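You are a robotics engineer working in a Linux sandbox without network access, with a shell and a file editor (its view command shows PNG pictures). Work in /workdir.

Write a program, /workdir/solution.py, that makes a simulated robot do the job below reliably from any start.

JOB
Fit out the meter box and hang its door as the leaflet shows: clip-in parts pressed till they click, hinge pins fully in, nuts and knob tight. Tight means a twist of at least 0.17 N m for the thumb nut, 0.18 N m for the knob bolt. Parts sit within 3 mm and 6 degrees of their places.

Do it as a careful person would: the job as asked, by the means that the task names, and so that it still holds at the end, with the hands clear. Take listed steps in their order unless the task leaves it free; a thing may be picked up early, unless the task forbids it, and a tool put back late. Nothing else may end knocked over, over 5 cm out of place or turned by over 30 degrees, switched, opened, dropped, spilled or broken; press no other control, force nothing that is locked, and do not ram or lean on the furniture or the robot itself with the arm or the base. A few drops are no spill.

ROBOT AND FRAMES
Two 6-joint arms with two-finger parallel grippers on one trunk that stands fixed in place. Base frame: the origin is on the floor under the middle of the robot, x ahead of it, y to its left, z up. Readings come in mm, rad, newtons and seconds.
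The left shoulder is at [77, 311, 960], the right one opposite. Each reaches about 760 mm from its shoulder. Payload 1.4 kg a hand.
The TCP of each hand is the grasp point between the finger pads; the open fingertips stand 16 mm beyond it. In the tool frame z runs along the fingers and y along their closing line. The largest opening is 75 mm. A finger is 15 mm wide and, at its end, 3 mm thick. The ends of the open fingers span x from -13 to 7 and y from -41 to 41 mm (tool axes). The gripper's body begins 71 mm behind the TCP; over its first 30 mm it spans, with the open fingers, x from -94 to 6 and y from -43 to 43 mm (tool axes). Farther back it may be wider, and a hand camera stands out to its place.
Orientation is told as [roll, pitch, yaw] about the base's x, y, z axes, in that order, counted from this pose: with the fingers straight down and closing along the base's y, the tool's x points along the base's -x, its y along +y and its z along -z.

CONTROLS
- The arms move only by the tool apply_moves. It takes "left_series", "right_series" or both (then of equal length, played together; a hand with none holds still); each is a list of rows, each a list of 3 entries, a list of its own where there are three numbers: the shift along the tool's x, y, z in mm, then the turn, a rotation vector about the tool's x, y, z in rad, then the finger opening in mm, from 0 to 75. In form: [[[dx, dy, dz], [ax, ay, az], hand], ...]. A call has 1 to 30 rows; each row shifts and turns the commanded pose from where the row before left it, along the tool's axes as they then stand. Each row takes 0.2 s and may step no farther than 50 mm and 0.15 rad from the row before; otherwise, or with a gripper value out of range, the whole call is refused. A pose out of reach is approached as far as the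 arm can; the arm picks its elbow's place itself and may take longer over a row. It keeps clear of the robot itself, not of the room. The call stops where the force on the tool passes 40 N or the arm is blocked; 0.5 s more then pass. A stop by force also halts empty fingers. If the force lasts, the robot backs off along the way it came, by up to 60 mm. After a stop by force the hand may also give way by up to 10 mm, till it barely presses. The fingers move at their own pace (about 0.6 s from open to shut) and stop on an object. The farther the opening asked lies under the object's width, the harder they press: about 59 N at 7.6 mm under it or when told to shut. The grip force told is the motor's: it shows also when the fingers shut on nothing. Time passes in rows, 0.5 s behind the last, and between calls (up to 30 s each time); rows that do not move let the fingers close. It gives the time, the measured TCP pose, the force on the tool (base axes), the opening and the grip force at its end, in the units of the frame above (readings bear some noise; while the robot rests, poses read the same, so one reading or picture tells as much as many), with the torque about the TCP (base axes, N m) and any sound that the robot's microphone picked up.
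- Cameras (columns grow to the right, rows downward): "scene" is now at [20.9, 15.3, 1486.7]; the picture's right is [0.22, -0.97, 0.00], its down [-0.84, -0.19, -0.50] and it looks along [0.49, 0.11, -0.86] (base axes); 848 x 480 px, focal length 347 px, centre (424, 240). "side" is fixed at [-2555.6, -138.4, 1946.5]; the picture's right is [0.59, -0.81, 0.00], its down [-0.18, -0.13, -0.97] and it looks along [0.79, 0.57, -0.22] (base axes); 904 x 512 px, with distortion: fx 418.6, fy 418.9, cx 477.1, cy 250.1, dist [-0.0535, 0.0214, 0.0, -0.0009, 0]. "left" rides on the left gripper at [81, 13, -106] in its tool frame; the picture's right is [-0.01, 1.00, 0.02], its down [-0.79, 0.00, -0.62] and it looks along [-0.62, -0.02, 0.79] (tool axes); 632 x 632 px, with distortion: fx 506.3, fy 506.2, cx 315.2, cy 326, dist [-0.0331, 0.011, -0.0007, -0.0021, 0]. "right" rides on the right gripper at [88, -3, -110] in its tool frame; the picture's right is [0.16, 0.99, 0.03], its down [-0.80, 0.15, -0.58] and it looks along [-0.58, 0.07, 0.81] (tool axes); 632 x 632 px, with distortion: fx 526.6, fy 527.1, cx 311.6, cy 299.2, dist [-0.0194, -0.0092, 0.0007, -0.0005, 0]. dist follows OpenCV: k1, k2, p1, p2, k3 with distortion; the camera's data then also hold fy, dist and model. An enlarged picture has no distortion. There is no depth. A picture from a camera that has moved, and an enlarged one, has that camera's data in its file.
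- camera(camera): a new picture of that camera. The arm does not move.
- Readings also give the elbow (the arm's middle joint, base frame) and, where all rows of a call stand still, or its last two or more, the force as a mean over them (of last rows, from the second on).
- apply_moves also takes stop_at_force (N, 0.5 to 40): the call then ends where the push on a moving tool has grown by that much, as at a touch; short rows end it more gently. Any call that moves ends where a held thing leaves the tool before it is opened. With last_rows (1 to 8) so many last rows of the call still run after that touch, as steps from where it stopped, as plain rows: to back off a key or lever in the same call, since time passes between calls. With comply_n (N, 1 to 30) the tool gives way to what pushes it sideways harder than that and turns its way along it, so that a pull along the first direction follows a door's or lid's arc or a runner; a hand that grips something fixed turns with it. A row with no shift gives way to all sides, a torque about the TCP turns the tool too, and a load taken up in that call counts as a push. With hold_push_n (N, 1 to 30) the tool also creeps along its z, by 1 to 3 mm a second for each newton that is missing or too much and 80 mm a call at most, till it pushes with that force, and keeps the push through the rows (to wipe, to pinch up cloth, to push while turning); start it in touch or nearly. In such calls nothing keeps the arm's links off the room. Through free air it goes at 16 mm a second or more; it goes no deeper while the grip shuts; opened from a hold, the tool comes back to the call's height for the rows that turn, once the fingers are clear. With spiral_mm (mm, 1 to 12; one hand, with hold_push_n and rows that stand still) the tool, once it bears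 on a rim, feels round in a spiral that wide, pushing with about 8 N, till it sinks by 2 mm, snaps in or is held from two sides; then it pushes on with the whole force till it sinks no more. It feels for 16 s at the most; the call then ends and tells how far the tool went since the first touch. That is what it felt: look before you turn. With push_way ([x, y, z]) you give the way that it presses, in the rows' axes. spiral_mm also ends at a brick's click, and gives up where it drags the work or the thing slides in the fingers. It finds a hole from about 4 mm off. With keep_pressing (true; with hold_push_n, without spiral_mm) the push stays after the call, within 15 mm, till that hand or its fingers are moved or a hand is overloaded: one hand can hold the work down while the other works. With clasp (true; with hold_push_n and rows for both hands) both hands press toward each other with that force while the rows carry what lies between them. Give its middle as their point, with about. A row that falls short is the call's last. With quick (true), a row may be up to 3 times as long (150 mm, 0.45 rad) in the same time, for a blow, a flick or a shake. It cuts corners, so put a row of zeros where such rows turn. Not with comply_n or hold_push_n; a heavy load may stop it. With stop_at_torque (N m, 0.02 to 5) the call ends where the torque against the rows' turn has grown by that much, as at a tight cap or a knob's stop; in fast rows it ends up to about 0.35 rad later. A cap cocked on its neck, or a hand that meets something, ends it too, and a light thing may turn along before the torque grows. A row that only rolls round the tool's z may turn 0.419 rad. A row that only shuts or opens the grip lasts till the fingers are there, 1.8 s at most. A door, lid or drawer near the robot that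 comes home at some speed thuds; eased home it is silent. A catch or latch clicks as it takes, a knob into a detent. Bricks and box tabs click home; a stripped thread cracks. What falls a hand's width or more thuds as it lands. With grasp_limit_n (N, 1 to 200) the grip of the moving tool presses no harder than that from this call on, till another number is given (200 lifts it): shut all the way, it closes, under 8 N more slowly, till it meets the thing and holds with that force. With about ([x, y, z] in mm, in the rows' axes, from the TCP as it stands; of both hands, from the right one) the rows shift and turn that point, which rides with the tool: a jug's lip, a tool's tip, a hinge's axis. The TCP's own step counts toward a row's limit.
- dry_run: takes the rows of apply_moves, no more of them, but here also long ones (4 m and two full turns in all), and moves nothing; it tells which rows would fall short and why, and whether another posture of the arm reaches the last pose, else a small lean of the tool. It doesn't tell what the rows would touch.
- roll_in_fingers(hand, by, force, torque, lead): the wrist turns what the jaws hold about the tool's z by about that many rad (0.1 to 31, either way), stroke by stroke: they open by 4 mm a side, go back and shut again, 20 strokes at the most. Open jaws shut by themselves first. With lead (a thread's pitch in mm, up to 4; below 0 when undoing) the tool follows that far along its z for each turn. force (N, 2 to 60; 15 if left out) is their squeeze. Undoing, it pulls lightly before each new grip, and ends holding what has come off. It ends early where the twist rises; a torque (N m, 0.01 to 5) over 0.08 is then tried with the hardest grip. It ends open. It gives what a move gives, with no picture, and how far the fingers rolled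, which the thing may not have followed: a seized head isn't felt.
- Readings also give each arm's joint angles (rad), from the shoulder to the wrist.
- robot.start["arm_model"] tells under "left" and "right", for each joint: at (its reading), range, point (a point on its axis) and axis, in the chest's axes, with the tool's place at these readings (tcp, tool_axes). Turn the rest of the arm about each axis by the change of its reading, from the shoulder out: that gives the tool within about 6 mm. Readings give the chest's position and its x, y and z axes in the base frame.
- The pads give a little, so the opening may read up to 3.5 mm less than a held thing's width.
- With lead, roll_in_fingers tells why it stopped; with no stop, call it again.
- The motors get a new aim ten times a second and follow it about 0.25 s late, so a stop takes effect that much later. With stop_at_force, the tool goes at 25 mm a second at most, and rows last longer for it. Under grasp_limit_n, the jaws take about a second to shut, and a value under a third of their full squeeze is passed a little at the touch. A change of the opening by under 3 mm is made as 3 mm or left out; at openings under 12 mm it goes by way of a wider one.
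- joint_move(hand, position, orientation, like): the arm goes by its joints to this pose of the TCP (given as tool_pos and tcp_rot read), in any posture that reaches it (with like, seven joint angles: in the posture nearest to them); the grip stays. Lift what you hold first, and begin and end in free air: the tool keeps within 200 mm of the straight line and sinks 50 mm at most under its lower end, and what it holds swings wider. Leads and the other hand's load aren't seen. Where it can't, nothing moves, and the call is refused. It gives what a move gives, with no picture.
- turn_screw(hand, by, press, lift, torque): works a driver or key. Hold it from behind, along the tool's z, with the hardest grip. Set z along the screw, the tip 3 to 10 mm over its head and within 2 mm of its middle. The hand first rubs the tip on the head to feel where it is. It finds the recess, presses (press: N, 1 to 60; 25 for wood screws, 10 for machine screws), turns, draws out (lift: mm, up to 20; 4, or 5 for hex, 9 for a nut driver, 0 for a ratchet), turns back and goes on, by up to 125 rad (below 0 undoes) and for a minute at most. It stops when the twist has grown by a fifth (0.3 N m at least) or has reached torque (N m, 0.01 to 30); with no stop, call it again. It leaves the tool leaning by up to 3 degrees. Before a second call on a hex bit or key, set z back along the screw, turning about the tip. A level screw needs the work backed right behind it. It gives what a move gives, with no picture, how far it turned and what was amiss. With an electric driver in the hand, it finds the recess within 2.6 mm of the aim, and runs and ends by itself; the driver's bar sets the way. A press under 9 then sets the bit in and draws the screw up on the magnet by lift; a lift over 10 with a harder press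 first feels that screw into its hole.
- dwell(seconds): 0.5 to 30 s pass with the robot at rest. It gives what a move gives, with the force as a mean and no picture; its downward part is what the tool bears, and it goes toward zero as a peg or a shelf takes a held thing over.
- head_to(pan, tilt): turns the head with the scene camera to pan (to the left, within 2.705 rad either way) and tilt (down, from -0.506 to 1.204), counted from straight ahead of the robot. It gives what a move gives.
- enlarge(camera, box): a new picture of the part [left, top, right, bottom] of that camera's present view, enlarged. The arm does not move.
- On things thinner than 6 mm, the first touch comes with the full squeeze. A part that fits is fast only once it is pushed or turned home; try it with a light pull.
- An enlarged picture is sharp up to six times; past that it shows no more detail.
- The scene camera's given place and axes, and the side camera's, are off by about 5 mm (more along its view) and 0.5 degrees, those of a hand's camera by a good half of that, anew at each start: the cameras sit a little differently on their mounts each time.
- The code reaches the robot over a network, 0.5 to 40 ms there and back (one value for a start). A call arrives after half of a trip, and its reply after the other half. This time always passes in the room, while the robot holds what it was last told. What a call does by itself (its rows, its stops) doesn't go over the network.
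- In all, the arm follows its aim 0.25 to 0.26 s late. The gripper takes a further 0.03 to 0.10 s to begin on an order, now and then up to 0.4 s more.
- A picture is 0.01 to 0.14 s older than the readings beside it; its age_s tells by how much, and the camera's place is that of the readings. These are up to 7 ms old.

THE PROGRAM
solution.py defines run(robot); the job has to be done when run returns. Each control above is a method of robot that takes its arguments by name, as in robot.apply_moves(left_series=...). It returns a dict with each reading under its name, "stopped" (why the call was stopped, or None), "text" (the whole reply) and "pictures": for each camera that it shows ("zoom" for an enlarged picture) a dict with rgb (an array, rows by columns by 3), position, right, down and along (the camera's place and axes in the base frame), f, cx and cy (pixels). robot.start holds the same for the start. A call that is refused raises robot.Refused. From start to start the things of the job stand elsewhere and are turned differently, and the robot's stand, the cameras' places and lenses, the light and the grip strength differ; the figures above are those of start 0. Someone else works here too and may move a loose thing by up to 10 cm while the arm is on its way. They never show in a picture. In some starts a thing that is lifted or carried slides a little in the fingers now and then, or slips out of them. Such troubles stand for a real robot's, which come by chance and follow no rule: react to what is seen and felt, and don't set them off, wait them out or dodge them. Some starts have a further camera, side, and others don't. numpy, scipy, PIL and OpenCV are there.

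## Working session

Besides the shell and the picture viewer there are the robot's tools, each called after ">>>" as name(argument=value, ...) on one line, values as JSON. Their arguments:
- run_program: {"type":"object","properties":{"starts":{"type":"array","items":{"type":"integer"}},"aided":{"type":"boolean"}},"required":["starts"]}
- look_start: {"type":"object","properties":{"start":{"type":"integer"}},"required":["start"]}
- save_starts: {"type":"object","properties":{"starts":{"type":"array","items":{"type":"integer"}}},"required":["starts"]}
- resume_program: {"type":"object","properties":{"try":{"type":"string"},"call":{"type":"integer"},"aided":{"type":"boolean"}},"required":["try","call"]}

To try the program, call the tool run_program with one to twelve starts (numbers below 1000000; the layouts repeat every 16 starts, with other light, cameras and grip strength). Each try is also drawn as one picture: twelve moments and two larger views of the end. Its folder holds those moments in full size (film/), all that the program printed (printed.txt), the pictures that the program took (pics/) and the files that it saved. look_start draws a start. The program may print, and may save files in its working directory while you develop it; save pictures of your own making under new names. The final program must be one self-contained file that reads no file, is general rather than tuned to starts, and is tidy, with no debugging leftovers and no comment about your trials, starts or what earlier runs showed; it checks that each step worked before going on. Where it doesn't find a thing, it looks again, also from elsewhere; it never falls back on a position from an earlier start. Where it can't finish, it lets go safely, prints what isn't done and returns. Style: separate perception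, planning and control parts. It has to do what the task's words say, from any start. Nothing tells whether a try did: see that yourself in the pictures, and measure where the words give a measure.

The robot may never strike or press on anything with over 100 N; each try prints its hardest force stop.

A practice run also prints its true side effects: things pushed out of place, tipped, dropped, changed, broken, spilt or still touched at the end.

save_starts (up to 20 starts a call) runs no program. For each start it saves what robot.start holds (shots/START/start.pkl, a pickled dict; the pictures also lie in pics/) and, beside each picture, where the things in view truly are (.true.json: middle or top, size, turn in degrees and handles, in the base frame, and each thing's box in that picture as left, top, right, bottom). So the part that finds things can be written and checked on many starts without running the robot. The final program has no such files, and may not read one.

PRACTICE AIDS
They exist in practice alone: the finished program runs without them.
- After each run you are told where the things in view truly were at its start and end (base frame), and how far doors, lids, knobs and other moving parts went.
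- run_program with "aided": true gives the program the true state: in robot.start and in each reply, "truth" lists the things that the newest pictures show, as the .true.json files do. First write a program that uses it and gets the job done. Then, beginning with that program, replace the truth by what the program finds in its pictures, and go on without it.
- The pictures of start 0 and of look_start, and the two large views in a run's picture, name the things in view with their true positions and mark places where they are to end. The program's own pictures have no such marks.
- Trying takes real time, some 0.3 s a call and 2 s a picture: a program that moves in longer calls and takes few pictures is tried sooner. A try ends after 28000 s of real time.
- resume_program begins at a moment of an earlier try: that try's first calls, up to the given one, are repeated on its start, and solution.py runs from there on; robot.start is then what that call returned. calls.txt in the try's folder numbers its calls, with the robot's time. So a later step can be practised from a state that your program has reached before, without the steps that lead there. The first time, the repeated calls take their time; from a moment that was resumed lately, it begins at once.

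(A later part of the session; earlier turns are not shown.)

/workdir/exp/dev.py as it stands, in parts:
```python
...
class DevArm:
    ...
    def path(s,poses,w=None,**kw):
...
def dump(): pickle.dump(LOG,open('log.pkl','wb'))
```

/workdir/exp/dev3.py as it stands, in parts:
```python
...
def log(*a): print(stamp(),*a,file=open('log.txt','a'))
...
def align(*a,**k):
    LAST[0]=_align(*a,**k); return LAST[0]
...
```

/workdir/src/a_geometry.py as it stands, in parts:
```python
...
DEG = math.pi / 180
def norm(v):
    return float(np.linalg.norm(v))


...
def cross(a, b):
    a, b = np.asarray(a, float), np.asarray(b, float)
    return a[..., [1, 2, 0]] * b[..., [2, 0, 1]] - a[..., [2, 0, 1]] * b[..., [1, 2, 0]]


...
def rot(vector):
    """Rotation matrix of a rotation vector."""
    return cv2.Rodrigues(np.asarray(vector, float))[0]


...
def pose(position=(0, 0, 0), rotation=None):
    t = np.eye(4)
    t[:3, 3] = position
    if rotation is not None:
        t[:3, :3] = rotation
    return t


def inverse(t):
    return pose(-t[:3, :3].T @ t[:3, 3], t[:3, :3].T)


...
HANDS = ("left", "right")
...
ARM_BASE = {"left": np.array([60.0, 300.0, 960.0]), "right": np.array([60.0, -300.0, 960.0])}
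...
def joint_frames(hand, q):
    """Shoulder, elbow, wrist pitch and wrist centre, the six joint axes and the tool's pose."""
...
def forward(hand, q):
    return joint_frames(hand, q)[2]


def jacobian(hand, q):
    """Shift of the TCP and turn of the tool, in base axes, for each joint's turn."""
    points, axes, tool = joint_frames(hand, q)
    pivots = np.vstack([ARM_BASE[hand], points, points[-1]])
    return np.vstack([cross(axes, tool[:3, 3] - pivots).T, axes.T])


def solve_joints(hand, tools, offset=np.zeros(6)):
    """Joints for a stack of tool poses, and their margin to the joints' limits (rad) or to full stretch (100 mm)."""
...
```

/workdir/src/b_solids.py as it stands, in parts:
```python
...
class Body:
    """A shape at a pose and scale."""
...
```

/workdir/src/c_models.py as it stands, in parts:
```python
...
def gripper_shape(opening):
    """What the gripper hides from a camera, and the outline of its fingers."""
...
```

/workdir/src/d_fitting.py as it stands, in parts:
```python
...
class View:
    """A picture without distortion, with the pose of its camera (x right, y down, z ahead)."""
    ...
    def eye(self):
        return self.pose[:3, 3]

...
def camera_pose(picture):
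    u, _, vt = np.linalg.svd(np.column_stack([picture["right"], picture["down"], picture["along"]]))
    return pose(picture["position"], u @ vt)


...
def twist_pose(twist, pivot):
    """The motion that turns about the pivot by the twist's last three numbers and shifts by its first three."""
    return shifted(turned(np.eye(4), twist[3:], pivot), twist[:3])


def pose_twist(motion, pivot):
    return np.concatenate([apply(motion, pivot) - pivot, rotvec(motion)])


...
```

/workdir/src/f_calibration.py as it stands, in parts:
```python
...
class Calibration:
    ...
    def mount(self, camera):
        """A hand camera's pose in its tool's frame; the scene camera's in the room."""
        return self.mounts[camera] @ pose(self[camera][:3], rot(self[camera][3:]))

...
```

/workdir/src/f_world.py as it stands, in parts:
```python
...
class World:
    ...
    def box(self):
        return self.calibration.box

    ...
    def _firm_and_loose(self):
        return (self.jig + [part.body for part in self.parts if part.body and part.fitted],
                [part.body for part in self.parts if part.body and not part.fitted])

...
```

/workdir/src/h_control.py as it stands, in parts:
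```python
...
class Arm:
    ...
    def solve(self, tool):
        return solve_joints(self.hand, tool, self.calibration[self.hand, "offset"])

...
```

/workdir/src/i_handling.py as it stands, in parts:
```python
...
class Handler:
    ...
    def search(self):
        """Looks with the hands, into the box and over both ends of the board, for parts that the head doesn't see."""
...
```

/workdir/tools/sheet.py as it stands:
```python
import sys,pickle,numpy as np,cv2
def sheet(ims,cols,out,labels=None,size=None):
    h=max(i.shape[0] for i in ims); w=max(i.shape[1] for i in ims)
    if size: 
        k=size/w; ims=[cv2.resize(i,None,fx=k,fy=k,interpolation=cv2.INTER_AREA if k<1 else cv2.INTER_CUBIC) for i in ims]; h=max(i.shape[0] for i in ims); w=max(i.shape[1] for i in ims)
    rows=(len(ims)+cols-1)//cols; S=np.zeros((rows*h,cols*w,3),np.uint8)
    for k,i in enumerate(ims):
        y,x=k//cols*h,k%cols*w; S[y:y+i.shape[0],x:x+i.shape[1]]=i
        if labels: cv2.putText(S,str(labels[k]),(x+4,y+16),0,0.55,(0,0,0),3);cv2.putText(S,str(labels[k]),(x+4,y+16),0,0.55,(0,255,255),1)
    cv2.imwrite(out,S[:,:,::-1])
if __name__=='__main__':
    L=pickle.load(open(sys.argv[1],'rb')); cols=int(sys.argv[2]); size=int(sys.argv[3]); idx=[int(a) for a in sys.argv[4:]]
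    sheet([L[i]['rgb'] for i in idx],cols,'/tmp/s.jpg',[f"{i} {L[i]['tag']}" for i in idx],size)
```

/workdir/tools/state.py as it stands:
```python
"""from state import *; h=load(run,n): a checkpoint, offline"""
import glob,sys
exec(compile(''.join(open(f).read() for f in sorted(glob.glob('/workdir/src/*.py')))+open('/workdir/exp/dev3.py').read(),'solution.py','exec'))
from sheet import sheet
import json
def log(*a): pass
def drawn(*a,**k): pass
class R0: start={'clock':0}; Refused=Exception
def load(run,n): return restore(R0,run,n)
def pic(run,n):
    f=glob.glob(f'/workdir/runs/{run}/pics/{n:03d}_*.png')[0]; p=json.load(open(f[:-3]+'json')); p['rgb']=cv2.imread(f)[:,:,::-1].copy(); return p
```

View /tmp/s.jpg

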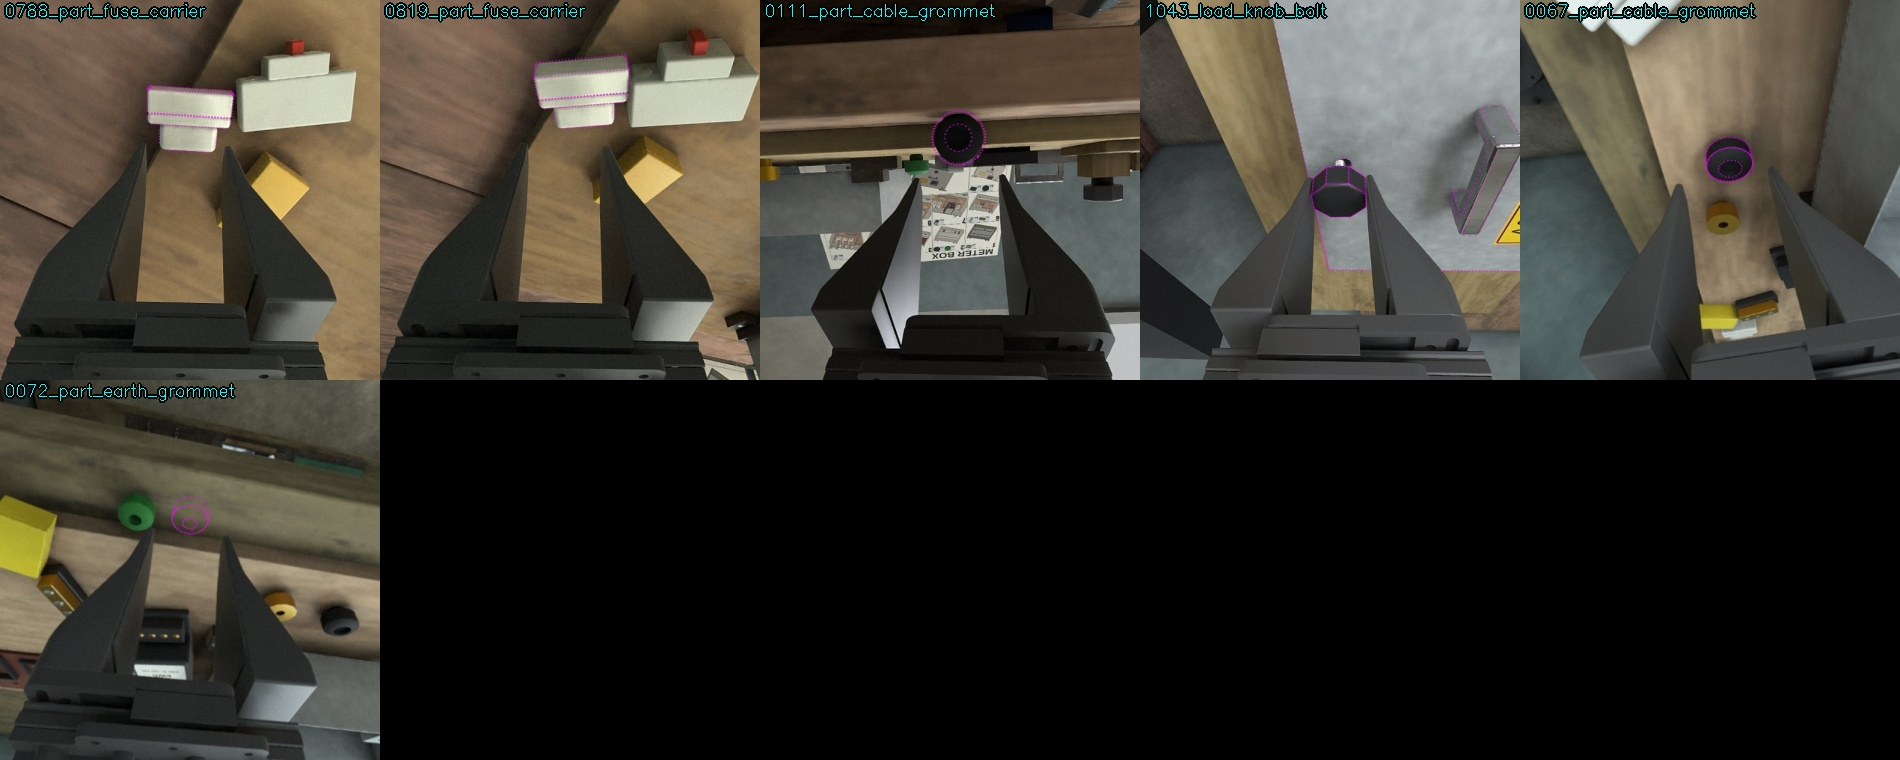

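```bash
cd /workdir && ls runs/036_start4/pics | wc -l; ls runs/036_start4/pics | sort -n | tail -8 | tr '\n' ' '; ls runs/036_start4/pics | sort -n | head -8 | tr '\n' ' '; du -sh runs; df -h . | tail -1; ls runs/036_start4
```

```text
836
1370_zoom.json 1370_zoom.png 1371_zoom.json 1371_zoom.png 1372_zoom.json 1372_zoom.png 1373_zoom.json 1373_zoom.png 000_left.json 000_left.png 000_right.json 000_right.png 000_scene.json 000_scene.png 004_scene.json 004_scene.png 5.0G	runs
/dev/vda        252G  7.2G   74G   9% /
calls.txt
dbg
film
film.png
log.txt
pics
printed.txt
solution.py
state1026.pkl
state1308.pkl
state232.pkl
state255.pkl
state287.pkl
state309.pkl
state349.pkl
state49.pkl
state533.pkl
state707.pkl
state751.pkl
state776.pkl
state812.pkl
state833.pkl
state876.pkl
state902.pkl
state921.pkl
state957.pkl
state983.pkl
```

View /workdir/runs/036_start4/film.png

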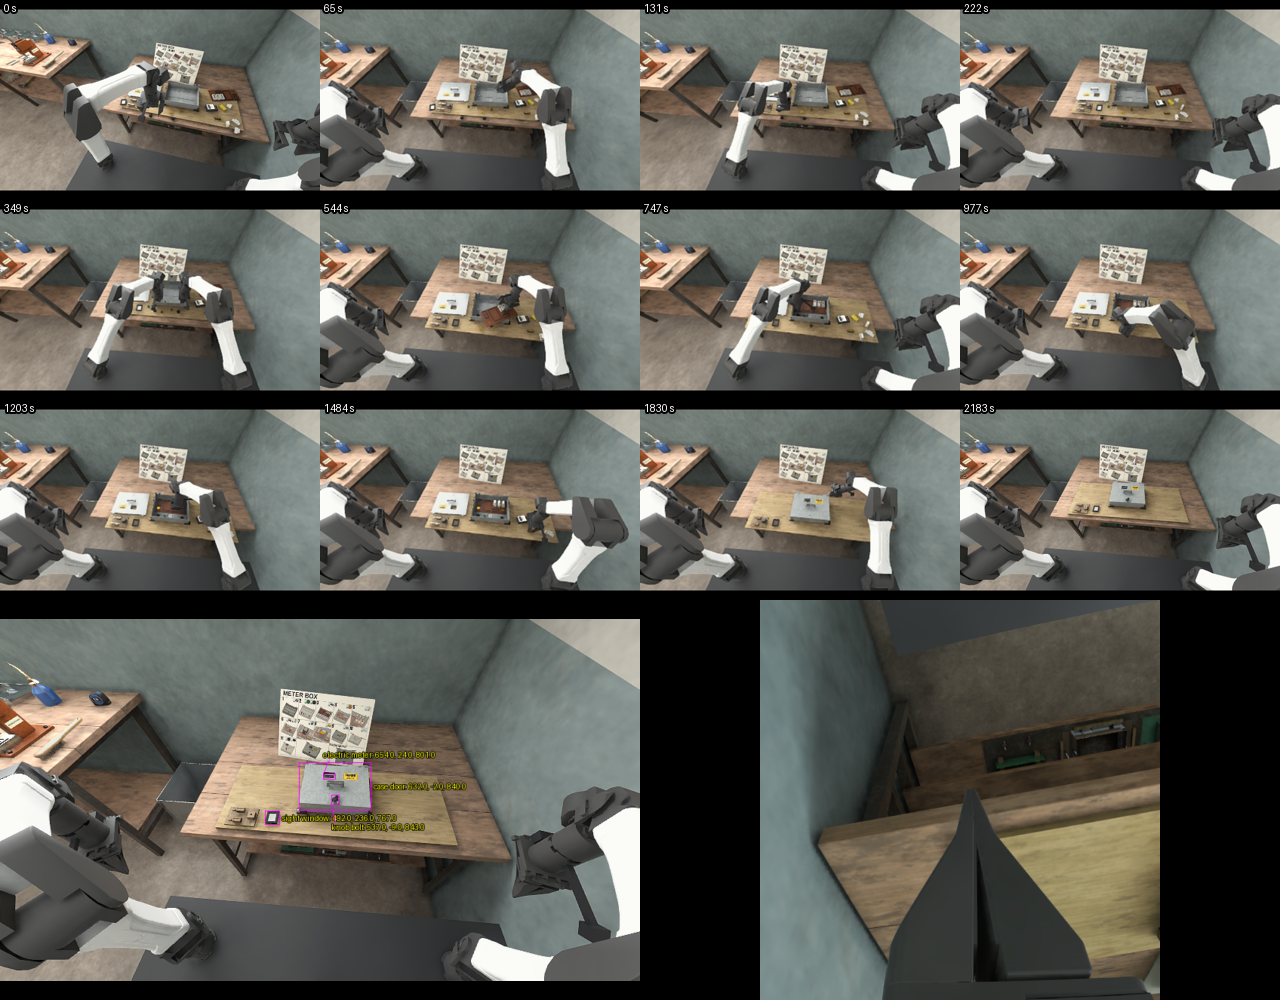

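```bash
cd /workdir/tools && cat >> state.py <<'E'
import functools
@functools.lru_cache(None)
def picmap(run):
    c=[int(l.split()[0]) for l in open(f'/workdir/runs/{run}/calls.txt') if l.split()[-1] in('camera','enlarge')]
    f=sorted((x for x in glob.glob(f'/workdir/runs/{run}/pics/*.png') if not os.path.basename(x).startswith('000_')),key=lambda x:int(os.path.basename(x).split('_')[0]))
    assert len(c)>=len(f),(len(c),len(f))
    return dict(zip(c[len(c)-len(f):],f))
def pic(run,n):
    f=picmap(run)[n]; p=json.load(open(f[:-3]+'json')); p['rgb']=cv2.imread(f)[:,:,::-1].copy(); p['name']=f.split('_')[-1][:-4]; return p
E
python3 - <<'E'
from state import *
print(len(picmap('036_start4')), sum(l.split()[-1] in('camera','enlarge') for l in open('/workdir/runs/036_start4/calls.txt')))
ims=[pic('036_start4',n)['rgb'] for n in (1044,1053,1083,1095,1121,1147)]
sheet([cv2.resize(i[120:440,160:480],(400,400),interpolation=cv2.INTER_CUBIC) for i in ims],3,'/tmp/s.jpg',None)
E
```

```text
415 415
```

View /tmp/s.jpg

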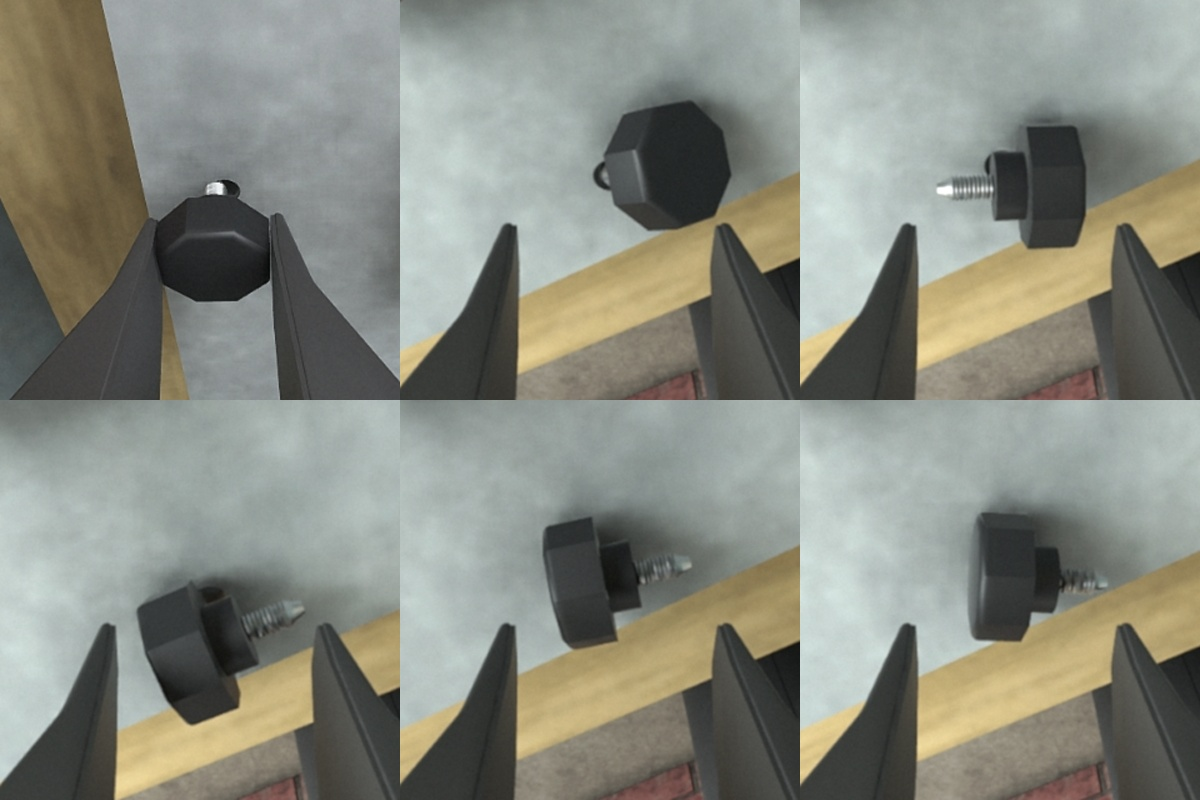

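```bash
cd /workdir && cat > tools/entry.py <<'E'
import sys,re,collections
D=collections.defaultdict(list)
for r in sys.argv[1:]:
    kind=None; cur=[]
    for l in open(r+'/log.txt'):
        m=re.search(r'\] pick (\w+ \w+) (\w+) .* lean (\d+)',l)
        if m: kind=m[1]; cur=[]
        m=re.search(r'off .* lean (\d+)',l)
        if m: ln=m[1]
        m=re.search(r'load [\d.]+ n(\d+)',l)
        if m: n=int(m[1])
        m=re.search(r'misfit \[ *([-\d.]+) +([-\d.]+)',l)
        if m: cur.append(f'{float(m[1]):.1f}/{float(m[2]):.1f}'+('b' if n<=40 else ''))
        if 'snap' in l: cur.append('S')
        m=re.search(r' push (\d+)',l)
        if m: cur.append('p'+m[1])
        if ('CHECKPOINT' in l or 'TROUBLE' in l) and cur: D[kind].append(f'{r.split("_start")[1]}:l{ln} '+' '.join(cur)+(' FAIL' if 'TROUBLE' in l else '')); cur=[]
for k,v in D.items():
    print(k)
    for x in v: print('   ',x)
E
python3 tools/entry.py runs/036_* runs/032_*
```

```text
cable grommet
    0:l1 1.6/0.2 p10 S p16
    0:l1 5.1/3.2 3.8/0.5 0.8/1.1 p10 p16 p22 p12 S p18
    2:l7 3.3/1.2 p10 p16 p22 S
    2:l0 0.9/0.5 S p10
    4:l1 5.3/1.5 0.7/0.7 p10 S p16
    4:l1 2.8/0.8 p10 p16 p22 S p12
earth grommet
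    0:l1 0.3/0.9 p10 p16 S p22
    2:l0 4.5/2.2 -0.0/1.3 p10 S p16
    4:l1 S 0.3/0.3
fuse board
    0:l22 1.6/1.2 p7 0.4/1.2
    2:l14 0.2/1.0 p7 0.2/0.9
    4:l22 1.0/1.6 p7 0.2/1.1
    1:l15 0.5/1.1 0.3/0.8
    2:l15 3.0/0.9 1.7/1.1
thumb nut
    0:l9 11.2/2.8 4.5/0.3 4.5/0.3 FAIL
    0:l7 5.3/0.2 5.2/0.4
    2:l7 5.3/0.7 5.3/0.7
    2:l1 4.7/1.1 4.7/1.1
    4:l15 6.1/0.4 6.1/0.4
    4:l8 6.4/0.8 6.4/0.8
fuse carrier
    0:l64 5.5/0.6b 4.5/0.5b p10 S p16
    0:l60 6.5/1.7b 7.0/2.1b 6.6/0.7b 6.1/1.7b 6.1/0.7b 6.2/1.2b 6.3/1.4b 6.3/0.1b 6.1/0.7b 6.0/0.6b 6.1/0.9b 6.1/0.6b FAIL
    0:l22 6.0/0.8 4.9/0.5 p10 S p16
    0:l33 4.8/0.7 p10 S p16
    2:l38 4.5/1.2 S p10
    2:l60 6.1/0.4b 6.0/0.3b 5.7/0.2b 5.7/0.6b 5.3/0.6b p10 p16 S p22
    4:l51 5.4/0.2b p10 S p16
    4:l17 7.8/8.1 3.4/1.1 p10 S p16
    4:l18 8.1/2.7 6.8/2.8 9.3/2.6 4.4/2.6 p10 S p16
neutral link
    0:l14 1.1/0.8 p10 S p16
    4:l8 0.8/0.7 p10 p16 S p22
main switch
    0:l16 1.0/1.9 p10 p16 p22 p12 S p18
    4:l30 1.2/1.6 p10 S p16
    1:l28 1.9/1.5 p10 p16 S p22
    2:l6 6.4/6.8 6.2/7.7 6.4/6.6 6.1/4.6 6.3/5.9 6.3/5.9 6.3/5.9 6.2/6.3 6.1/5.7 6.2/5.5 6.1/4.8 6.2/5.9
electric meter
    0:l30 3.8/3.5 4.3/4.1 0.8/1.0 p10 p16 S p22
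    4:l31 1.2/1.1 p10 p16 S p22
    1:l23 0.5/1.6 p10 p16 S p22
terminal cover
    0:l29 1.1/1.9 p10 S p16
    4:l23 0.5/0.7 p10 p16 S p22
    1:l26 11.1/1.8 7.9/1.0 8.0/0.5 7.9/0.7 7.6/0.9 7.7/0.7 10.6/2.1 9.9/2.8 7.7/0.8 7.7/0.8 10.2/0.9 10.7/2.8 FAIL
    1:l21 0.6/0.7 p10 S p16
case door
    0:l7 2.7/0.9 p9 0.7/0.7
    4:l28 8.8/2.4 13.8/1.6 6.5/1.3 p9 0.1/1.5
    0:l8 9.6/4.3 1.4/0.6 p6 1.4/0.3
    5:l7 1.5/1.7 p7 1.1/1.2
hinge pin
    0:l31 25.4/0.9 p5 0.7/1.7b
    0:l34 37.9/3.3 p5 27.8/10.9 p8 25.9/23.1 p11 24.3/21.5 FAIL
    4:l47 41.7/1.5 27.0/0.2 p5 0.2/4.8b
    4:l49 26.4/1.0b p5 -2.6/1.1b
    0:l33 26.0/1.1 0.1/0.7b
    5:l34 42.6/0.9 28.3/0.9 0.6/0.2b
knob bolt
    4:l14 9.9/2.4 9.9/2.4 FAIL
```

```bash
cd /workdir/tools && cat > a_sights.py <<'E'
from state import *
import re
run=sys.argv[1]; cps=sorted(int(re.findall(r'state(\d+)',f)[0]) for f in glob.glob(f'/workdir/runs/{run}/state*.pkl'))
H={}; out=[]
for n,f in picmap(run).items():
    hand=f.split('_')[-1][:-4]
    if hand not in HANDS: continue
    c=max([c for c in cps if c<=n] or [cps[0]])
    if c==cps[-2] and n>cps[-1]-60: continue
    if c not in H: H[c]=load(run,c)
    h=H[c]; w=h.world; cal=h.calibration; p=pic(run,n)
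    read=solve_joints(hand,camera_pose(p)@inverse(cal.mounts[hand]))[0]
    tool=forward(hand,read+cal[hand,'offset']); v=View(p,tool@cal.mount(hand)); v.blockers=[Body(gripper_shape(25),tool)]
    firm,loose=w._firm_and_loose(); piv=tool[:3,3] if n>cps[0] else w.box.middle
    J=jacobian(hand,read); J[:3]+=cross(J[3:].T,piv-tool[:3,3]).T
    fit=align([v],firm,np.linalg.cholesky((J*(0.5*DEG)**2)@J.T+np.diag([1,1,1,1e-5,1e-5,1e-5])),piv,loose,200)
    out.append(dict(n=n,hand=hand,read=read,cp=cps.index(c),box=cal['box'].copy(),cam=inverse(fit.motion)@v.pose,piv=piv,info=fit.information,score=fit.score,samples=fit.samples,mount=cal.mounts[hand],twist=fit.twist))
pickle.dump((out,[(c,H[c].calibration.state,np.sqrt(np.diag(H[c].calibration.covariance))) for c in H]),open(f'/workdir/data/sights_{run}.pkl','wb'))
print(run,len(out),sum(o['score']>.45 and o['samples']>100 for o in out))
E
export OMP_NUM_THREADS=1; time (python3 a_sights.py 036_start0 & python3 a_sights.py 036_start4; python3 a_sights.py 036_start2; wait)
```

```text
036_start4 203 110
036_start0 225 135
036_start2 135 96
real	0m31.369s
user	0m42.165s
sys	0m5.855s
```

```bash
cd /workdir/tools && cat > a_batch.py <<'E'
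from state import *
from scipy.optimize import least_squares
def grav(hand,q):
    pts,ax,tool=joint_frames(hand,q); piv=np.vstack([ARM_BASE[hand],pts,pts[-1]])
    masses=[(1,1.3,(pts[0]+pts[1])/2),(2,0.9,(pts[1]+pts[2])/2),(3,0.45,pts[3]),(5,0.9,pts[3]+tool[:3,:3]@[5,0,70])]
    return np.array([sum(m*9.81*ax[j]@cross(c-piv[j],-Z) for k,m,c in masses if k>=j) for j in range(6)])/1000
def fit(S,model):
    names={'box':5,'off':12,'mount':12,'pull':3,'grav':6,'base':12,'tilt':2,'gain':12,'len':3}; sig={'box':[20,20,20,.03,.01],'off':[.05]*12,'mount':[3,3,3.5,.005,.005,.005]*2,'pull':[3,3,.005],'grav':[.01]*6,'base':[3,3,3,.01,.01,.01]*2,'tilt':[.02]*2,'gain':[.03]*12,'len':[3]*3}
    sl={};k=0
    for m in model: sl[m]=slice(k,k+names[m]); k+=names[m]
    def res(x,raw=False):
        P={m:(x[sl[m]]*sig[m] if m in sl else np.zeros(names[m])) for m in names}; R=[]
        for s in S:
            i=HANDS.index(s['hand']); six=slice(6*i,6*i+6)
            q=s['read']+P['off'][six]+P['grav']*s['g']+P['gain'][six]*s['read']; m=P['mount'][six]; b=P['base'][six]
            cam=twist_pose(b,ARM_BASE[s['hand']])@forward(s['hand'],q)@s['mount']@pose(m[:3],rot(m[3:]))
            d=P['box']; tw=np.array([*d[:3],*P['tilt'],d[3]]); 
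            if s['cp']>0: tw[[0,1,5]]+=P['pull']
            c0=s['box'][:3]; seen=s['cam'].copy(); seen[:3,3]=c0+(seen[:3,3]-c0)*(1+d[4]); seen=twist_pose(tw,S[0]['box'][:3])@seen
            e=pose_twist(cam@inverse(seen),s['piv']); R.append(e if raw else s['W']@e)
        return np.array(R) if raw else np.concatenate(R+[x])
    o=least_squares(res,np.zeros(k),loss='soft_l1',f_scale=1.5,max_nfev=12); e=res(o.x,True)
    return e,{m:o.x[sl[m]]*sig[m] for m in sl},o.cost
for run in sys.argv[1:]:
    S,C=pickle.load(open(f'/workdir/data/sights_{run}.pkl','rb')); S=[s for s in S if s['score']>.45 and s['samples']>150]
    for s in S:
        s['g']=grav(s['hand'],s['read']); s['W']=np.linalg.inv(np.linalg.cholesky(np.linalg.inv(s['info']+np.diag([1e-3]*3+[10]*3))+np.diag([1,1,1]+[.002**2]*3)))
    print(run,len(S),'online',np.sqrt(np.mean([s['twist'][:3]**2 for s in S],0)), 'last offsets',C[-1][1][17:23]/DEG,C[-1][1][41:47]/DEG)
    for model in (['off','mount'],['off','mount','box','pull'],['off','mount','box','pull','grav'],['off','mount','box','pull','gain']):
        e,P,c=fit(S,model); print(model[2:],round(c),np.sqrt((e[:,:3]**2).mean(0)),np.sqrt((e[:,3:]**2).mean(0))/DEG,'max',np.linalg.norm(e[:,:3],axis=1).max().round(1))
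        for m in P:
            if m!='mount' and (m==model[-1] or len(model)==4): print('     ',m,P[m]/DEG if m in('off','grav','gain') else P[m]*[1,1,1,1/DEG,100] if m=='box' else P[m]*[1,1,1/DEG])
E
export OMP_NUM_THREADS=1; time (python3 a_batch.py 036_start0 > /tmp/a.txt & python3 a_batch.py 036_start4 036_start2; wait; cat /tmp/a.txt)
```

```text
036_start4 97 online [1.27 1.77 1.12] last offsets [-1.69  0.05  0.36 -2.63 -2.47 -3.41] [-0.75  0.67 -0.31  0.58  1.35  2.53]
[] 409 [1.21 1.72 1.11] [0.24 0.24 0.24] max 6.0
['box', 'pull'] 323 [0.87 1.15 1.03] [0.24 0.24 0.24] max 4.5
      off [-1.85 -0.25  0.72 -2.83 -2.52 -3.68 -0.98  0.07  0.77  0.2   1.42  2.54]
      box [ 0.68 -3.05  1.07 -0.16  1.06]
      pull [-2.47 -0.33 -0.09]
['box', 'pull', 'grav'] 295 [0.72 1.32 0.96] [0.22 0.19 0.23] max 4.5
      grav [-0.    0.03  0.04  0.47  0.17  0.01]
['box', 'pull', 'gain'] 248 [0.8  1.18 0.94] [0.22 0.18 0.18] max 4.2
      gain [-0.33 -0.19 -0.44 -0.57 -0.38  0.16 -0.36 -0.22 -0.39 -0.71 -0.09  0.06]
036_start2 92 online [1.39 2.33 1.25] last offsets [ 0.74  0.94 -0.61  3.56 -0.6  -0.69] [ 0.43  0.85 -0.6   1.55  0.09 -1.49]
[] 373 [1.24 1.97 1.21] [0.22 0.19 0.18] max 5.2
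['box', 'pull'] 305 [0.97 1.31 1.27] [0.24 0.19 0.18] max 3.9
      off [ 0.83  0.13  0.4   3.41 -0.63 -0.81  0.85  0.19 -0.06  1.69  0.14 -1.58]
      box [-1.49  2.28  1.61  0.44  0.72]
      pull [-0.63  0.3  -0.04]
['box', 'pull', 'grav'] 271 [0.86 1.18 1.2 ] [0.23 0.16 0.18] max 3.6
      grav [-0.    0.08 -0.1   0.49  0.12  0.04]
['box', 'pull', 'gain'] 258 [0.85 1.13 1.17] [0.22 0.17 0.17] max 3.7
      gain [-0.33  0.26 -0.4  -0.6   0.12  0.02 -0.27  0.22  0.04 -0.13 -0.37 -0.04]
036_start0 116 online [2.26 3.26 1.55] last offsets [-1.08  0.56 -0.45  0.77 -0.36  2.86] [-1.12  1.17 -0.42  3.48  0.61 -4.04]
[] 666 [1.46 2.53 1.39] [0.26 0.34 0.4 ] max 12.7
['box', 'pull'] 627 [1.17 2.58 1.34] [0.26 0.35 0.4 ] max 13.7
      off [-1.05  0.35 -0.33  0.85 -0.33  2.95 -1.12  1.5  -0.4   3.35  0.56 -3.91]
      box [ 1.01 -0.38  1.45  0.03  0.68]
      pull [-1.58 -0.24 -0.06]
['box', 'pull', 'grav'] 572 [1.1  2.59 1.28] [0.22 0.34 0.39] max 13.7
      grav [ 0.    0.07 -0.12  0.75  0.57  0.18]
['box', 'pull', 'gain'] 572 [1.17 2.63 1.33] [0.22 0.29 0.35] max 13.7
      gain [ 0.11  0.37 -0.04 -0.37 -0.09 -0.    0.02  0.05 -0.55 -0.82 -0.29  0.15]
real	0m32.486s
user	0m53.058s
sys	0m0.216s
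```

```bash
cd /workdir/tools && cat > /tmp/t.py <<'E'
import sys; sys.argv=sys.argv[:1]; sys.path.insert(0,'.')
exec(open('a_batch.py').read())
import matplotlib; matplotlib.use('Agg'); import matplotlib.pyplot as plt
fig,ax=plt.subplots(3,1,figsize=(15,9))
for a,run in zip(ax,['036_start0','036_start2','036_start4']):
    S,C=pickle.load(open(f'/workdir/data/sights_{run}.pkl','rb')); S=[s for s in S if s['score']>.45 and s['samples']>150]
    for s in S:
        s['g']=grav(s['hand'],s['read']); s['W']=np.linalg.inv(np.linalg.cholesky(np.linalg.inv(s['info']+np.diag([1e-3]*3+[10]*3))+np.diag([1,1,1]+[.002**2]*3)))
    e,P,c=fit(S,['off','mount','box','pull','grav']); print(P['box']*[1,1,1,1/DEG,100],P['pull'],P['mount'])
    for h,m in zip(HANDS,'ox'):
        k=[i for i,s in enumerate(S) if s['hand']==h]
        for j,c in enumerate('rgb'): a.plot([S[i]['n'] for i in k],e[k,j],m,color=c)
    a.grid()
plt.tight_layout(); plt.savefig('/tmp/s.jpg',dpi=80)
E
python3 /tmp/t.py || echo nompl
```

```text
nomplTraceback (most recent call last):
  File "/tmp/t.py", line 3, in <module>
    import matplotlib; matplotlib.use('Agg'); import matplotlib.pyplot as plt
    ^^^^^^^^^^^^^^^^^
ModuleNotFoundError: No module named 'matplotlib'
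```

View /tmp/s.jpg

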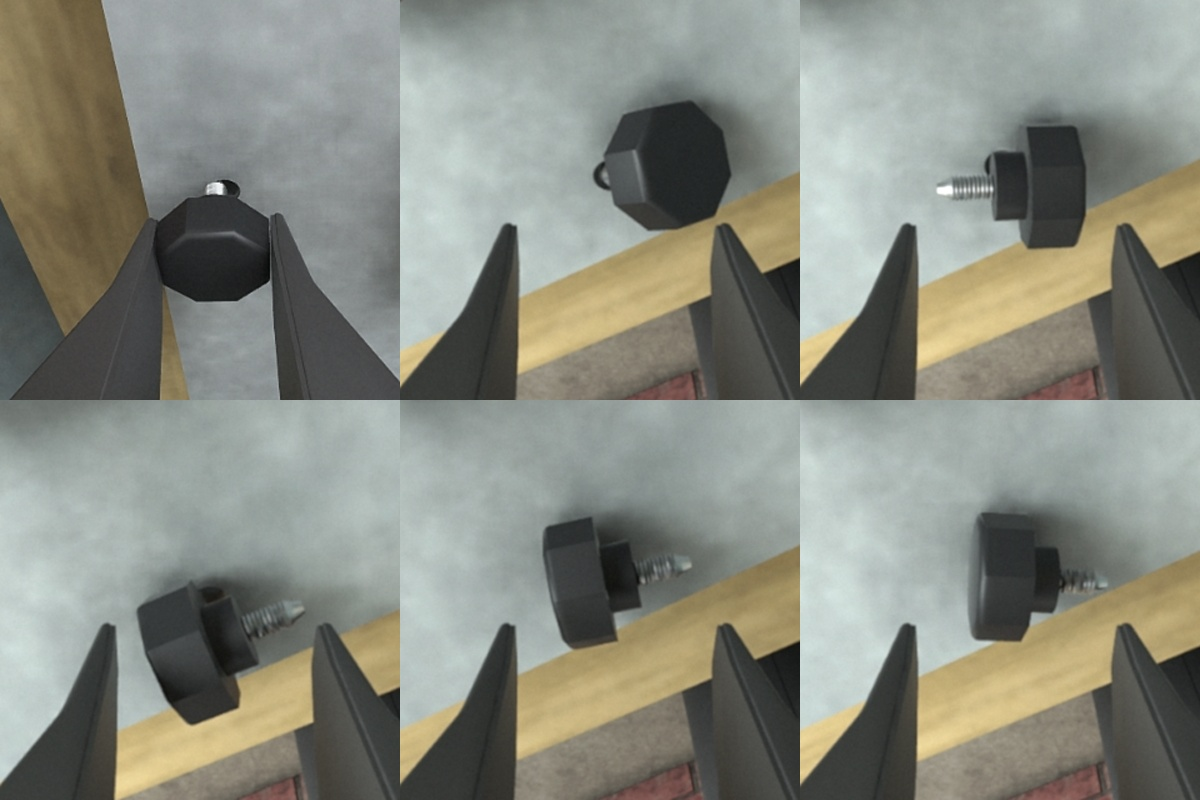

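```bash
cd /workdir/tools && cat > /tmp/t.py <<'E'
import sys; sys.argv=sys.argv[:1]; sys.path.insert(0,'.')
exec(open('a_batch.py').read())
for run in ['036_start0','036_start2','036_start4']:
    S,C=pickle.load(open(f'/workdir/data/sights_{run}.pkl','rb')); S=[s for s in S if s['score']>.45 and s['samples']>150]
    for s in S:
        s['g']=grav(s['hand'],s['read']); s['W']=np.linalg.inv(np.linalg.cholesky(np.linalg.inv(s['info']+np.diag([1e-3]*3+[10]*3))+np.diag([1,1,1]+[.002**2]*3)))
    e,P,c=fit(S,['off','mount','box','pull','grav']); print(run,P['box']*[1,1,1,1/DEG,100],P['pull'],P['mount'][[0,1,2,6,7,8]],S[0]['box'])
    for s,x in zip(S,e):
        if norm(x[:3])>3.2: print(s['n'],s['hand'][0],x[:3].round(1),(x[3:]/DEG).round(1),(s['read']/DEG).round(),s['g'][3:],round(s['score'],2))
E
python3 /tmp/t.py; grep "jig" ../runs/036_start0/log.txt | awk '{print $1,$(NF-4),$(NF-3),$(NF-2)}' | tr '\n' ' ' | cut -c1-900
```

```text
036_start0 [0.43 0.97 1.07 0.2  0.55] [-1.11 -0.04 -0.  ] [-2.03 -4.4   0.29 -3.59  1.65 -2.22] [559.78  64.61 766.63  -1.58   0.94]
31 r [ 3.5 -1.8 -2.8] [-0.2 -0.1  0.1] [ 18.  47.  52.  60. -27. -74.] [0.53 0.23 0.01] 0.58
33 r [ 1.5 -0.4  4.4] [-0.1 -0.  -0.4] [ 41.   4. 120.  14.  11. -40.] [ 1.04 -0.11  0.02] 0.59
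36 r [ 0.2 -5.5 -3.1] [-0.2  0.1 -0.4] [ 19.  40.  82.  23. -32. 103.] [ 0.86  0.3  -0.02] 0.6
43 r [-2.5  0.1  3.8] [ 0.5 -0.1 -0.2] [ 63.  34.  78.  39.  27. 102.] [ 0.76 -0.21 -0.02] 0.53
118 r [ 1.3  3.3 -1.1] [-0.1 -0.3  0.6] [33. 59. 43. 63. -1. 36.] [ 0.36  0.04 -0.01] 0.48
479 r [ 0.  -3.  -1.6] [-0.2  0.  -0.5] [36. 56. 56. 57.  4. 37.] [ 0.26 -0.02 -0.  ] 0.52
482 r [-0.3 -2.  -2.5] [-0.2  0.2 -0.3] [36. 58. 57. 55.  4. 36.] [ 0.25 -0.01 -0.  ] 0.5
488 r [-2.   3.2 -1.4] [0.2 0.4 0.1] [  40.   53.   61.   64.   -8. -102.] [0.06 0.04 0.  ] 0.48
615 r [ 1.5 -3.   0.1] [-0.3 -0.2 -0.1] [35. 56. 54. 60.  4. 45.] [ 0.24 -0.01 -0.  ] 0.52
658 r [-2.   4.4  2. ] [0.8 0.6 0.7] [ 72.  58.  65.  65.  24. -56.] [-0.24 -0.28  0.  ] 0.63
661 r [ 1.7 -4.2 -2.4] [-0.2  0.2 -0.5] [ 25.  48.  76.  17. -55. -44.] [ 0.84  0.38 -0.  ] 0.52
926 r [-1.2 -0.4  3.9] [ 0.3 -0.1 -0. ] [ 66.  44. 112. -48.   5.   6.] [ 1.5  -0.02 -0.  ] 0.48
1136 r [ 0.8 -1.5 -3.7] [0.  0.2 0.4] [20. 47. 78. 51. -2. 54.] [ 0.07  0.05 -0.  ] 0.67
1146 r [ 1.1 -1.2 -2.9] [0.  0.1 0.4] [20. 46. 80. 51. -1. 54.] [ 0.06  0.05 -0.  ] 0.71
1167 r [ 1.3  3.2 -2.3] [ 0.3 -0.9  0.9] [  5.  69.  42.  64. -38.  96.] [ 0.12  0.41 -0.  ] 0.68
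1169 r [ 1.7  4.7 -2.2] [ 0.1 -1.2  1. ] [  6.  70.  39.  65. -38.  95.] [ 0.14  0.41 -0.  ] 0.64
1171 r [ 1.6  6.5 -1.1] [ 0.2 -1.2  1.1] [  7.  70.  39.  64. -39.  97.] [ 0.17  0.42 -0.  ] 0.57
1173 r [ 1.8 12.9 -0. ] [ 0.3 -1.4  1.5] [  9.  72.  36.  66. -36. 101.] [ 0.17  0.39 -0.  ] 0.46
1175 r [ 0.7 12.2  0.7] [ 0.4 -1.2  1.5] [  9.  70.  42.  61. -36. 103.] [0.18 0.39 0.  ] 0.51
1177 r [ 0.6 13.5  1.8] [ 0.5 -1.3  1.6] [ 10.  70.  41.  62. -35. 103.] [0.19 0.38 0.  ] 0.49
036_start2 [-1.49  0.29  3.15  0.23  1.01] [-1.3   0.44 -0.  ] [ 1.13 -3.39 -1.23  4.18 -0.37 -5.9 ] [546.77 109.14 764.82  -1.52   0.96]
14 l [-1.6 -0.3 -3.2] [0.2 0.4 0. ] [13. 35. 71. 65. 32. 97.] [ 0.25 -0.28 -0.01] 0.53
41 r [0.9 0.8 3. ] [ 0.2 -0.1  0.2] [62. 44. 58. 62. 21. 68.] [ 0.4  -0.17 -0.01] 0.56
98 l [0.6 1.6 3.2] [-0.4  0.1  0. ] [-58.  48.  92.  34. -36.  93.] [ 0.14  0.4  -0.  ] 0.59
036_start4 [ 0.03 -1.27  0.25 -0.13  0.64] [-1.19 -0.54 -0.  ] [ 2.09  0.52 -3.   -1.96 -1.21  1.02] [636.61 -38.03 768.96  -1.6    0.97]
39 r [ 0.6 -2.8 -1.8] [-0.3  0.1 -0.2] [ 10.  51.  52.  49. -25. -94.] [0.75 0.2  0.02] 0.55
159 r [-0.3 -2.8  2.8] [-0.5  0.5 -0.1] [43. 45. 85. 30. 14. 33.] [ 0.5  -0.12  0.  ] 0.46
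741 r [ 0.1 -3.4 -0.7] [-0.2  0.1 -0.1] [ 14.  53.  64.  43. -49. -68.] [0.46 0.41 0.  ] 0.5
850 r [-2.8 -0.4  3.5] [0.2 0.1 0.1] [ 65.  39. 120. -45.  28.  11.] [ 1.38 -0.12  0.  ] 0.62
979 l [-1.6 -2.2  1.9] [-0.4 -0.4 -0.4] [ -5.  59.  69.  22.  39. -89.] [ 0.71 -0.37  0.02] 0.51
[101 [559.65 64.71 766.63 [144 [458.64 70.28 766.63 [150 [458.64 70.24 766.63 [254 [458.46 70.55 766.63 [276 [458.23 69.87 766.63 [436 [459.13 69.23 766.63 [468 [458.73 69.06 766.63 [619 [458.42 68.59 766.63 [638 [458.5 69.02 766.63 [776 [458.55 68.83 766.63 [815 [459.04 68.55 766.63 [837 [459.03 68.6 766.63 [881 [459.07 68.67 766.63 [930 [459.1 68.66 766.63 [942 [459.08 68.93 766.63 [986 [459.1 68.52 766.63 [1004 [459.09 68.6 766.63 [1036 [458.79 68.67 766.63 [1064 [458.81 68.64 766.63 [1134 [458.23 68.29 766.63 [1191 [458.99 69.57 766.63 [1215 [458.96 69.57 766.63 [1239 [458.96 69.56 766.63 [1263 [458.96 69.56 766.63 [1287 [458.96 69.56 766.63 [1311 [458.96 69.56 766.63 [1335 [458.96 69.56 766.63 [1359 [458.96 69.56 766.63 [1383 [458.95 69.57 766.63 [1407 [458.96 69.57 766.63 [1431 [458.95 69.57 766.63 [1455 [458.96 69.57 766.63 [1479 [458.95 69.58 766.63 [1503 [458.96 69.57 766.63 [15
```

```bash
cd /workdir/tools && cat > a_lin.py <<'E'
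import sys; RUNS=sys.argv[1:]; sys.argv=sys.argv[:1]
exec(open('a_batch.py').read())
def cols(s):
    hand,q,piv=s['hand'],s['read'],s['piv']; pts,ax,tool=joint_frames(hand,q); P=np.vstack([ARM_BASE[hand],pts,pts[-1]])
    def tw(a,p): return np.concatenate([cross(a,piv-p),a])
    def sh(a): return np.concatenate([a,0*a])
    J=np.array([tw(a,p) for a,p in zip(ax,P)]).T; i=HANDS.index(hand)
    def own(M): return np.hstack([M*(i==0),M*(i==1)])
    cam=tool@s['mount']; c0=s['box'][:3]
    links=[rot(q[0]*Z)@rot(a*Y) for a in np.cumsum([0,*q[1:4]])]; links+=[links[-1]@rot(q[4]*X)]
    C={'off':own(J*.05),'mount':own(np.array([sh(a)*3 for a in cam[:3,:3].T]+[tw(a,cam[:3,3])*.005 for a in cam[:3,:3].T]).T),
       'box':np.array([sh(a)*20 for a in(X,Y,Z)]+[tw(Z,c0)*.03]).T,'scale':sh(cam[:3,3]-c0)[:,None]*.01,'pull':np.array([sh(X)*3,sh(Y)*3,tw(Z,c0)*.005]).T*(s['cp']>0),
       'grav':J*s['g']*.01,'gain':own(J*q*.02),'flange':own(np.array([tw(a,pts[-1])*.03 for a in tool[:3,:2].T]).T),
       'bend':own(np.array([tw(a,p)*.01 for L,p in zip([np.eye(3)]+links,P) for a in L.T]).T),
       'len':own(np.array([sh(a)*2 for L in links for a in L.T]).T),'base':own(np.array([sh(a)*4 for a in (X,Y,Z)]+[tw(a,P[0])*.01 for a in (X,Y)]).T),
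       'focal':own(sh(cam[:3,2]*norm(cam[:3,3]-piv))[:,None]*.01)}
    for k in (1,2,3,4,6): C[f'sin{k}']=own(np.hstack([J*np.sin(k*q),J*np.cos(k*q)])*(.01 if k<2 else .004))
    return C,J
for run in RUNS:
    S,C=pickle.load(open(f'/workdir/data/sights_{run}.pkl','rb')); S=[s for s in S if s['score']>.45 and s['samples']>150 and not (run=='036_start0' and s['n']>1170)]
    for s in S:
        s['g']=grav(s['hand'],s['read']); s['W']=np.linalg.inv(np.linalg.cholesky(np.linalg.inv(s['info']+np.diag([1e-3]*3+[10]*3))+np.diag([1,1,1]+[.002**2]*3)))
    e,P,c=fit(S,['off'])
    for s,x in zip(S,e):
        i=HANDS.index(s['hand']); o=P['off'][6*i:6*i+6]; s['read']=s['read']+o; s['C'],J=cols(s); s['e']=x-J@o; Jp=J*np.array([.15,.08,.06,.06,.06,.06])*DEG
        s['W']=np.linalg.inv(np.linalg.cholesky(np.linalg.inv(s['info']+np.diag([1e-3]*3+[10]*3))+np.diag([.2]*3+[.0007**2]*3)+Jp@Jp.T))
    def go(model):
        A=np.array([s['W']@np.hstack([s['C'][m] for m in model]) for s in S]); b=np.array([s['W']@s['e'] for s in S]); w=np.ones(len(S))
        for _ in range(4):
            Aw=(A*w[:,None,None]).reshape(-1,A.shape[2]); N=Aw.T@Aw+np.eye(A.shape[2]); x=np.linalg.solve(N,Aw.T@(b*w[:,None]).ravel()); r=((A@x-b)**2).sum(1); w=1/np.sqrt(np.maximum(r/15,1))
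        return round(np.where(r<15,r,15+15*np.log(np.maximum(r,1e-9)/15)).sum()+x@x+np.linalg.slogdet(N)[1]),x
    model=['off','mount']; print(run,6*len(S),go(model)[0])
    for _ in range(5):
        t=sorted((go(model+[m])[0],m) for m in S[0]['C'] if m not in model); model.append(t[0][1]); k=S[0]['C'][t[0][1]].shape[1]; print('  ',t[:6],go(model)[1][-k:].round(1) if k<8 else '')
E
export OMP_NUM_THREADS=1; python3 a_lin.py 036_start0 036_start2 036_start4
```

```text
036_start0 672 1544
   [(1306, 'base'), (1382, 'sin4'), (1395, 'bend'), (1420, 'grav'), (1422, 'sin2'), (1426, 'sin3')] 
   [(1166, 'sin3'), (1172, 'grav'), (1179, 'sin2'), (1187, 'sin4'), (1206, 'sin1'), (1210, 'sin6')] 
   [(1128, 'grav'), (1134, 'sin4'), (1139, 'sin6'), (1165, 'len'), (1167, 'scale'), (1168, 'bend')] [ 0.   0.  -0.1 -0.7 -0.9 -0.7]
   [(1094, 'sin6'), (1096, 'sin4'), (1126, 'focal'), (1132, 'len'), (1132, 'scale'), (1135, 'bend')] 
   [(1079, 'sin4'), (1092, 'len'), (1092, 'sin2'), (1094, 'scale'), (1096, 'focal'), (1102, 'sin1')] 
036_start2 552 1153
   [(797, 'base'), (930, 'bend'), (984, 'sin4'), (1001, 'box'), (1002, 'sin2'), (1019, 'sin3')] 
   [(716, 'len'), (718, 'sin2'), (720, 'sin3'), (722, 'grav'), (731, 'sin1'), (738, 'sin4')] 
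   [(687, 'grav'), (719, 'focal'), (719, 'scale'), (720, 'sin3'), (721, 'sin2'), (722, 'box')] [ 0.  -0.1 -0.  -0.8 -1.  -0.1]
   [(690, 'focal'), (691, 'scale'), (693, 'pull'), (696, 'box'), (701, 'flange'), (705, 'bend')] [ 0.3 -0.2]
   [(694, 'scale'), (697, 'pull'), (699, 'box'), (704, 'flange'), (708, 'bend'), (713, 'sin2')] [0.]
036_start4 582 1148
   [(929, 'sin1'), (952, 'sin2'), (963, 'gain'), (973, 'sin4'), (987, 'sin3'), (1000, 'grav')] 
   [(854, 'base'), (868, 'bend'), (904, 'grav'), (905, 'pull'), (911, 'box'), (917, 'len')] 
   [(847, 'grav'), (852, 'len'), (856, 'bend'), (858, 'scale'), (859, 'focal'), (860, 'pull')] [ 0.  -0.2 -0.1 -0.2 -0.2 -1.4]
   [(838, 'len'), (848, 'scale'), (849, 'bend'), (852, 'focal'), (854, 'pull'), (859, 'flange')] 
   [(840, 'scale'), (843, 'focal'), (847, 'pull'), (850, 'bend'), (850, 'flange'), (852, 'box')] [-0.2]
```

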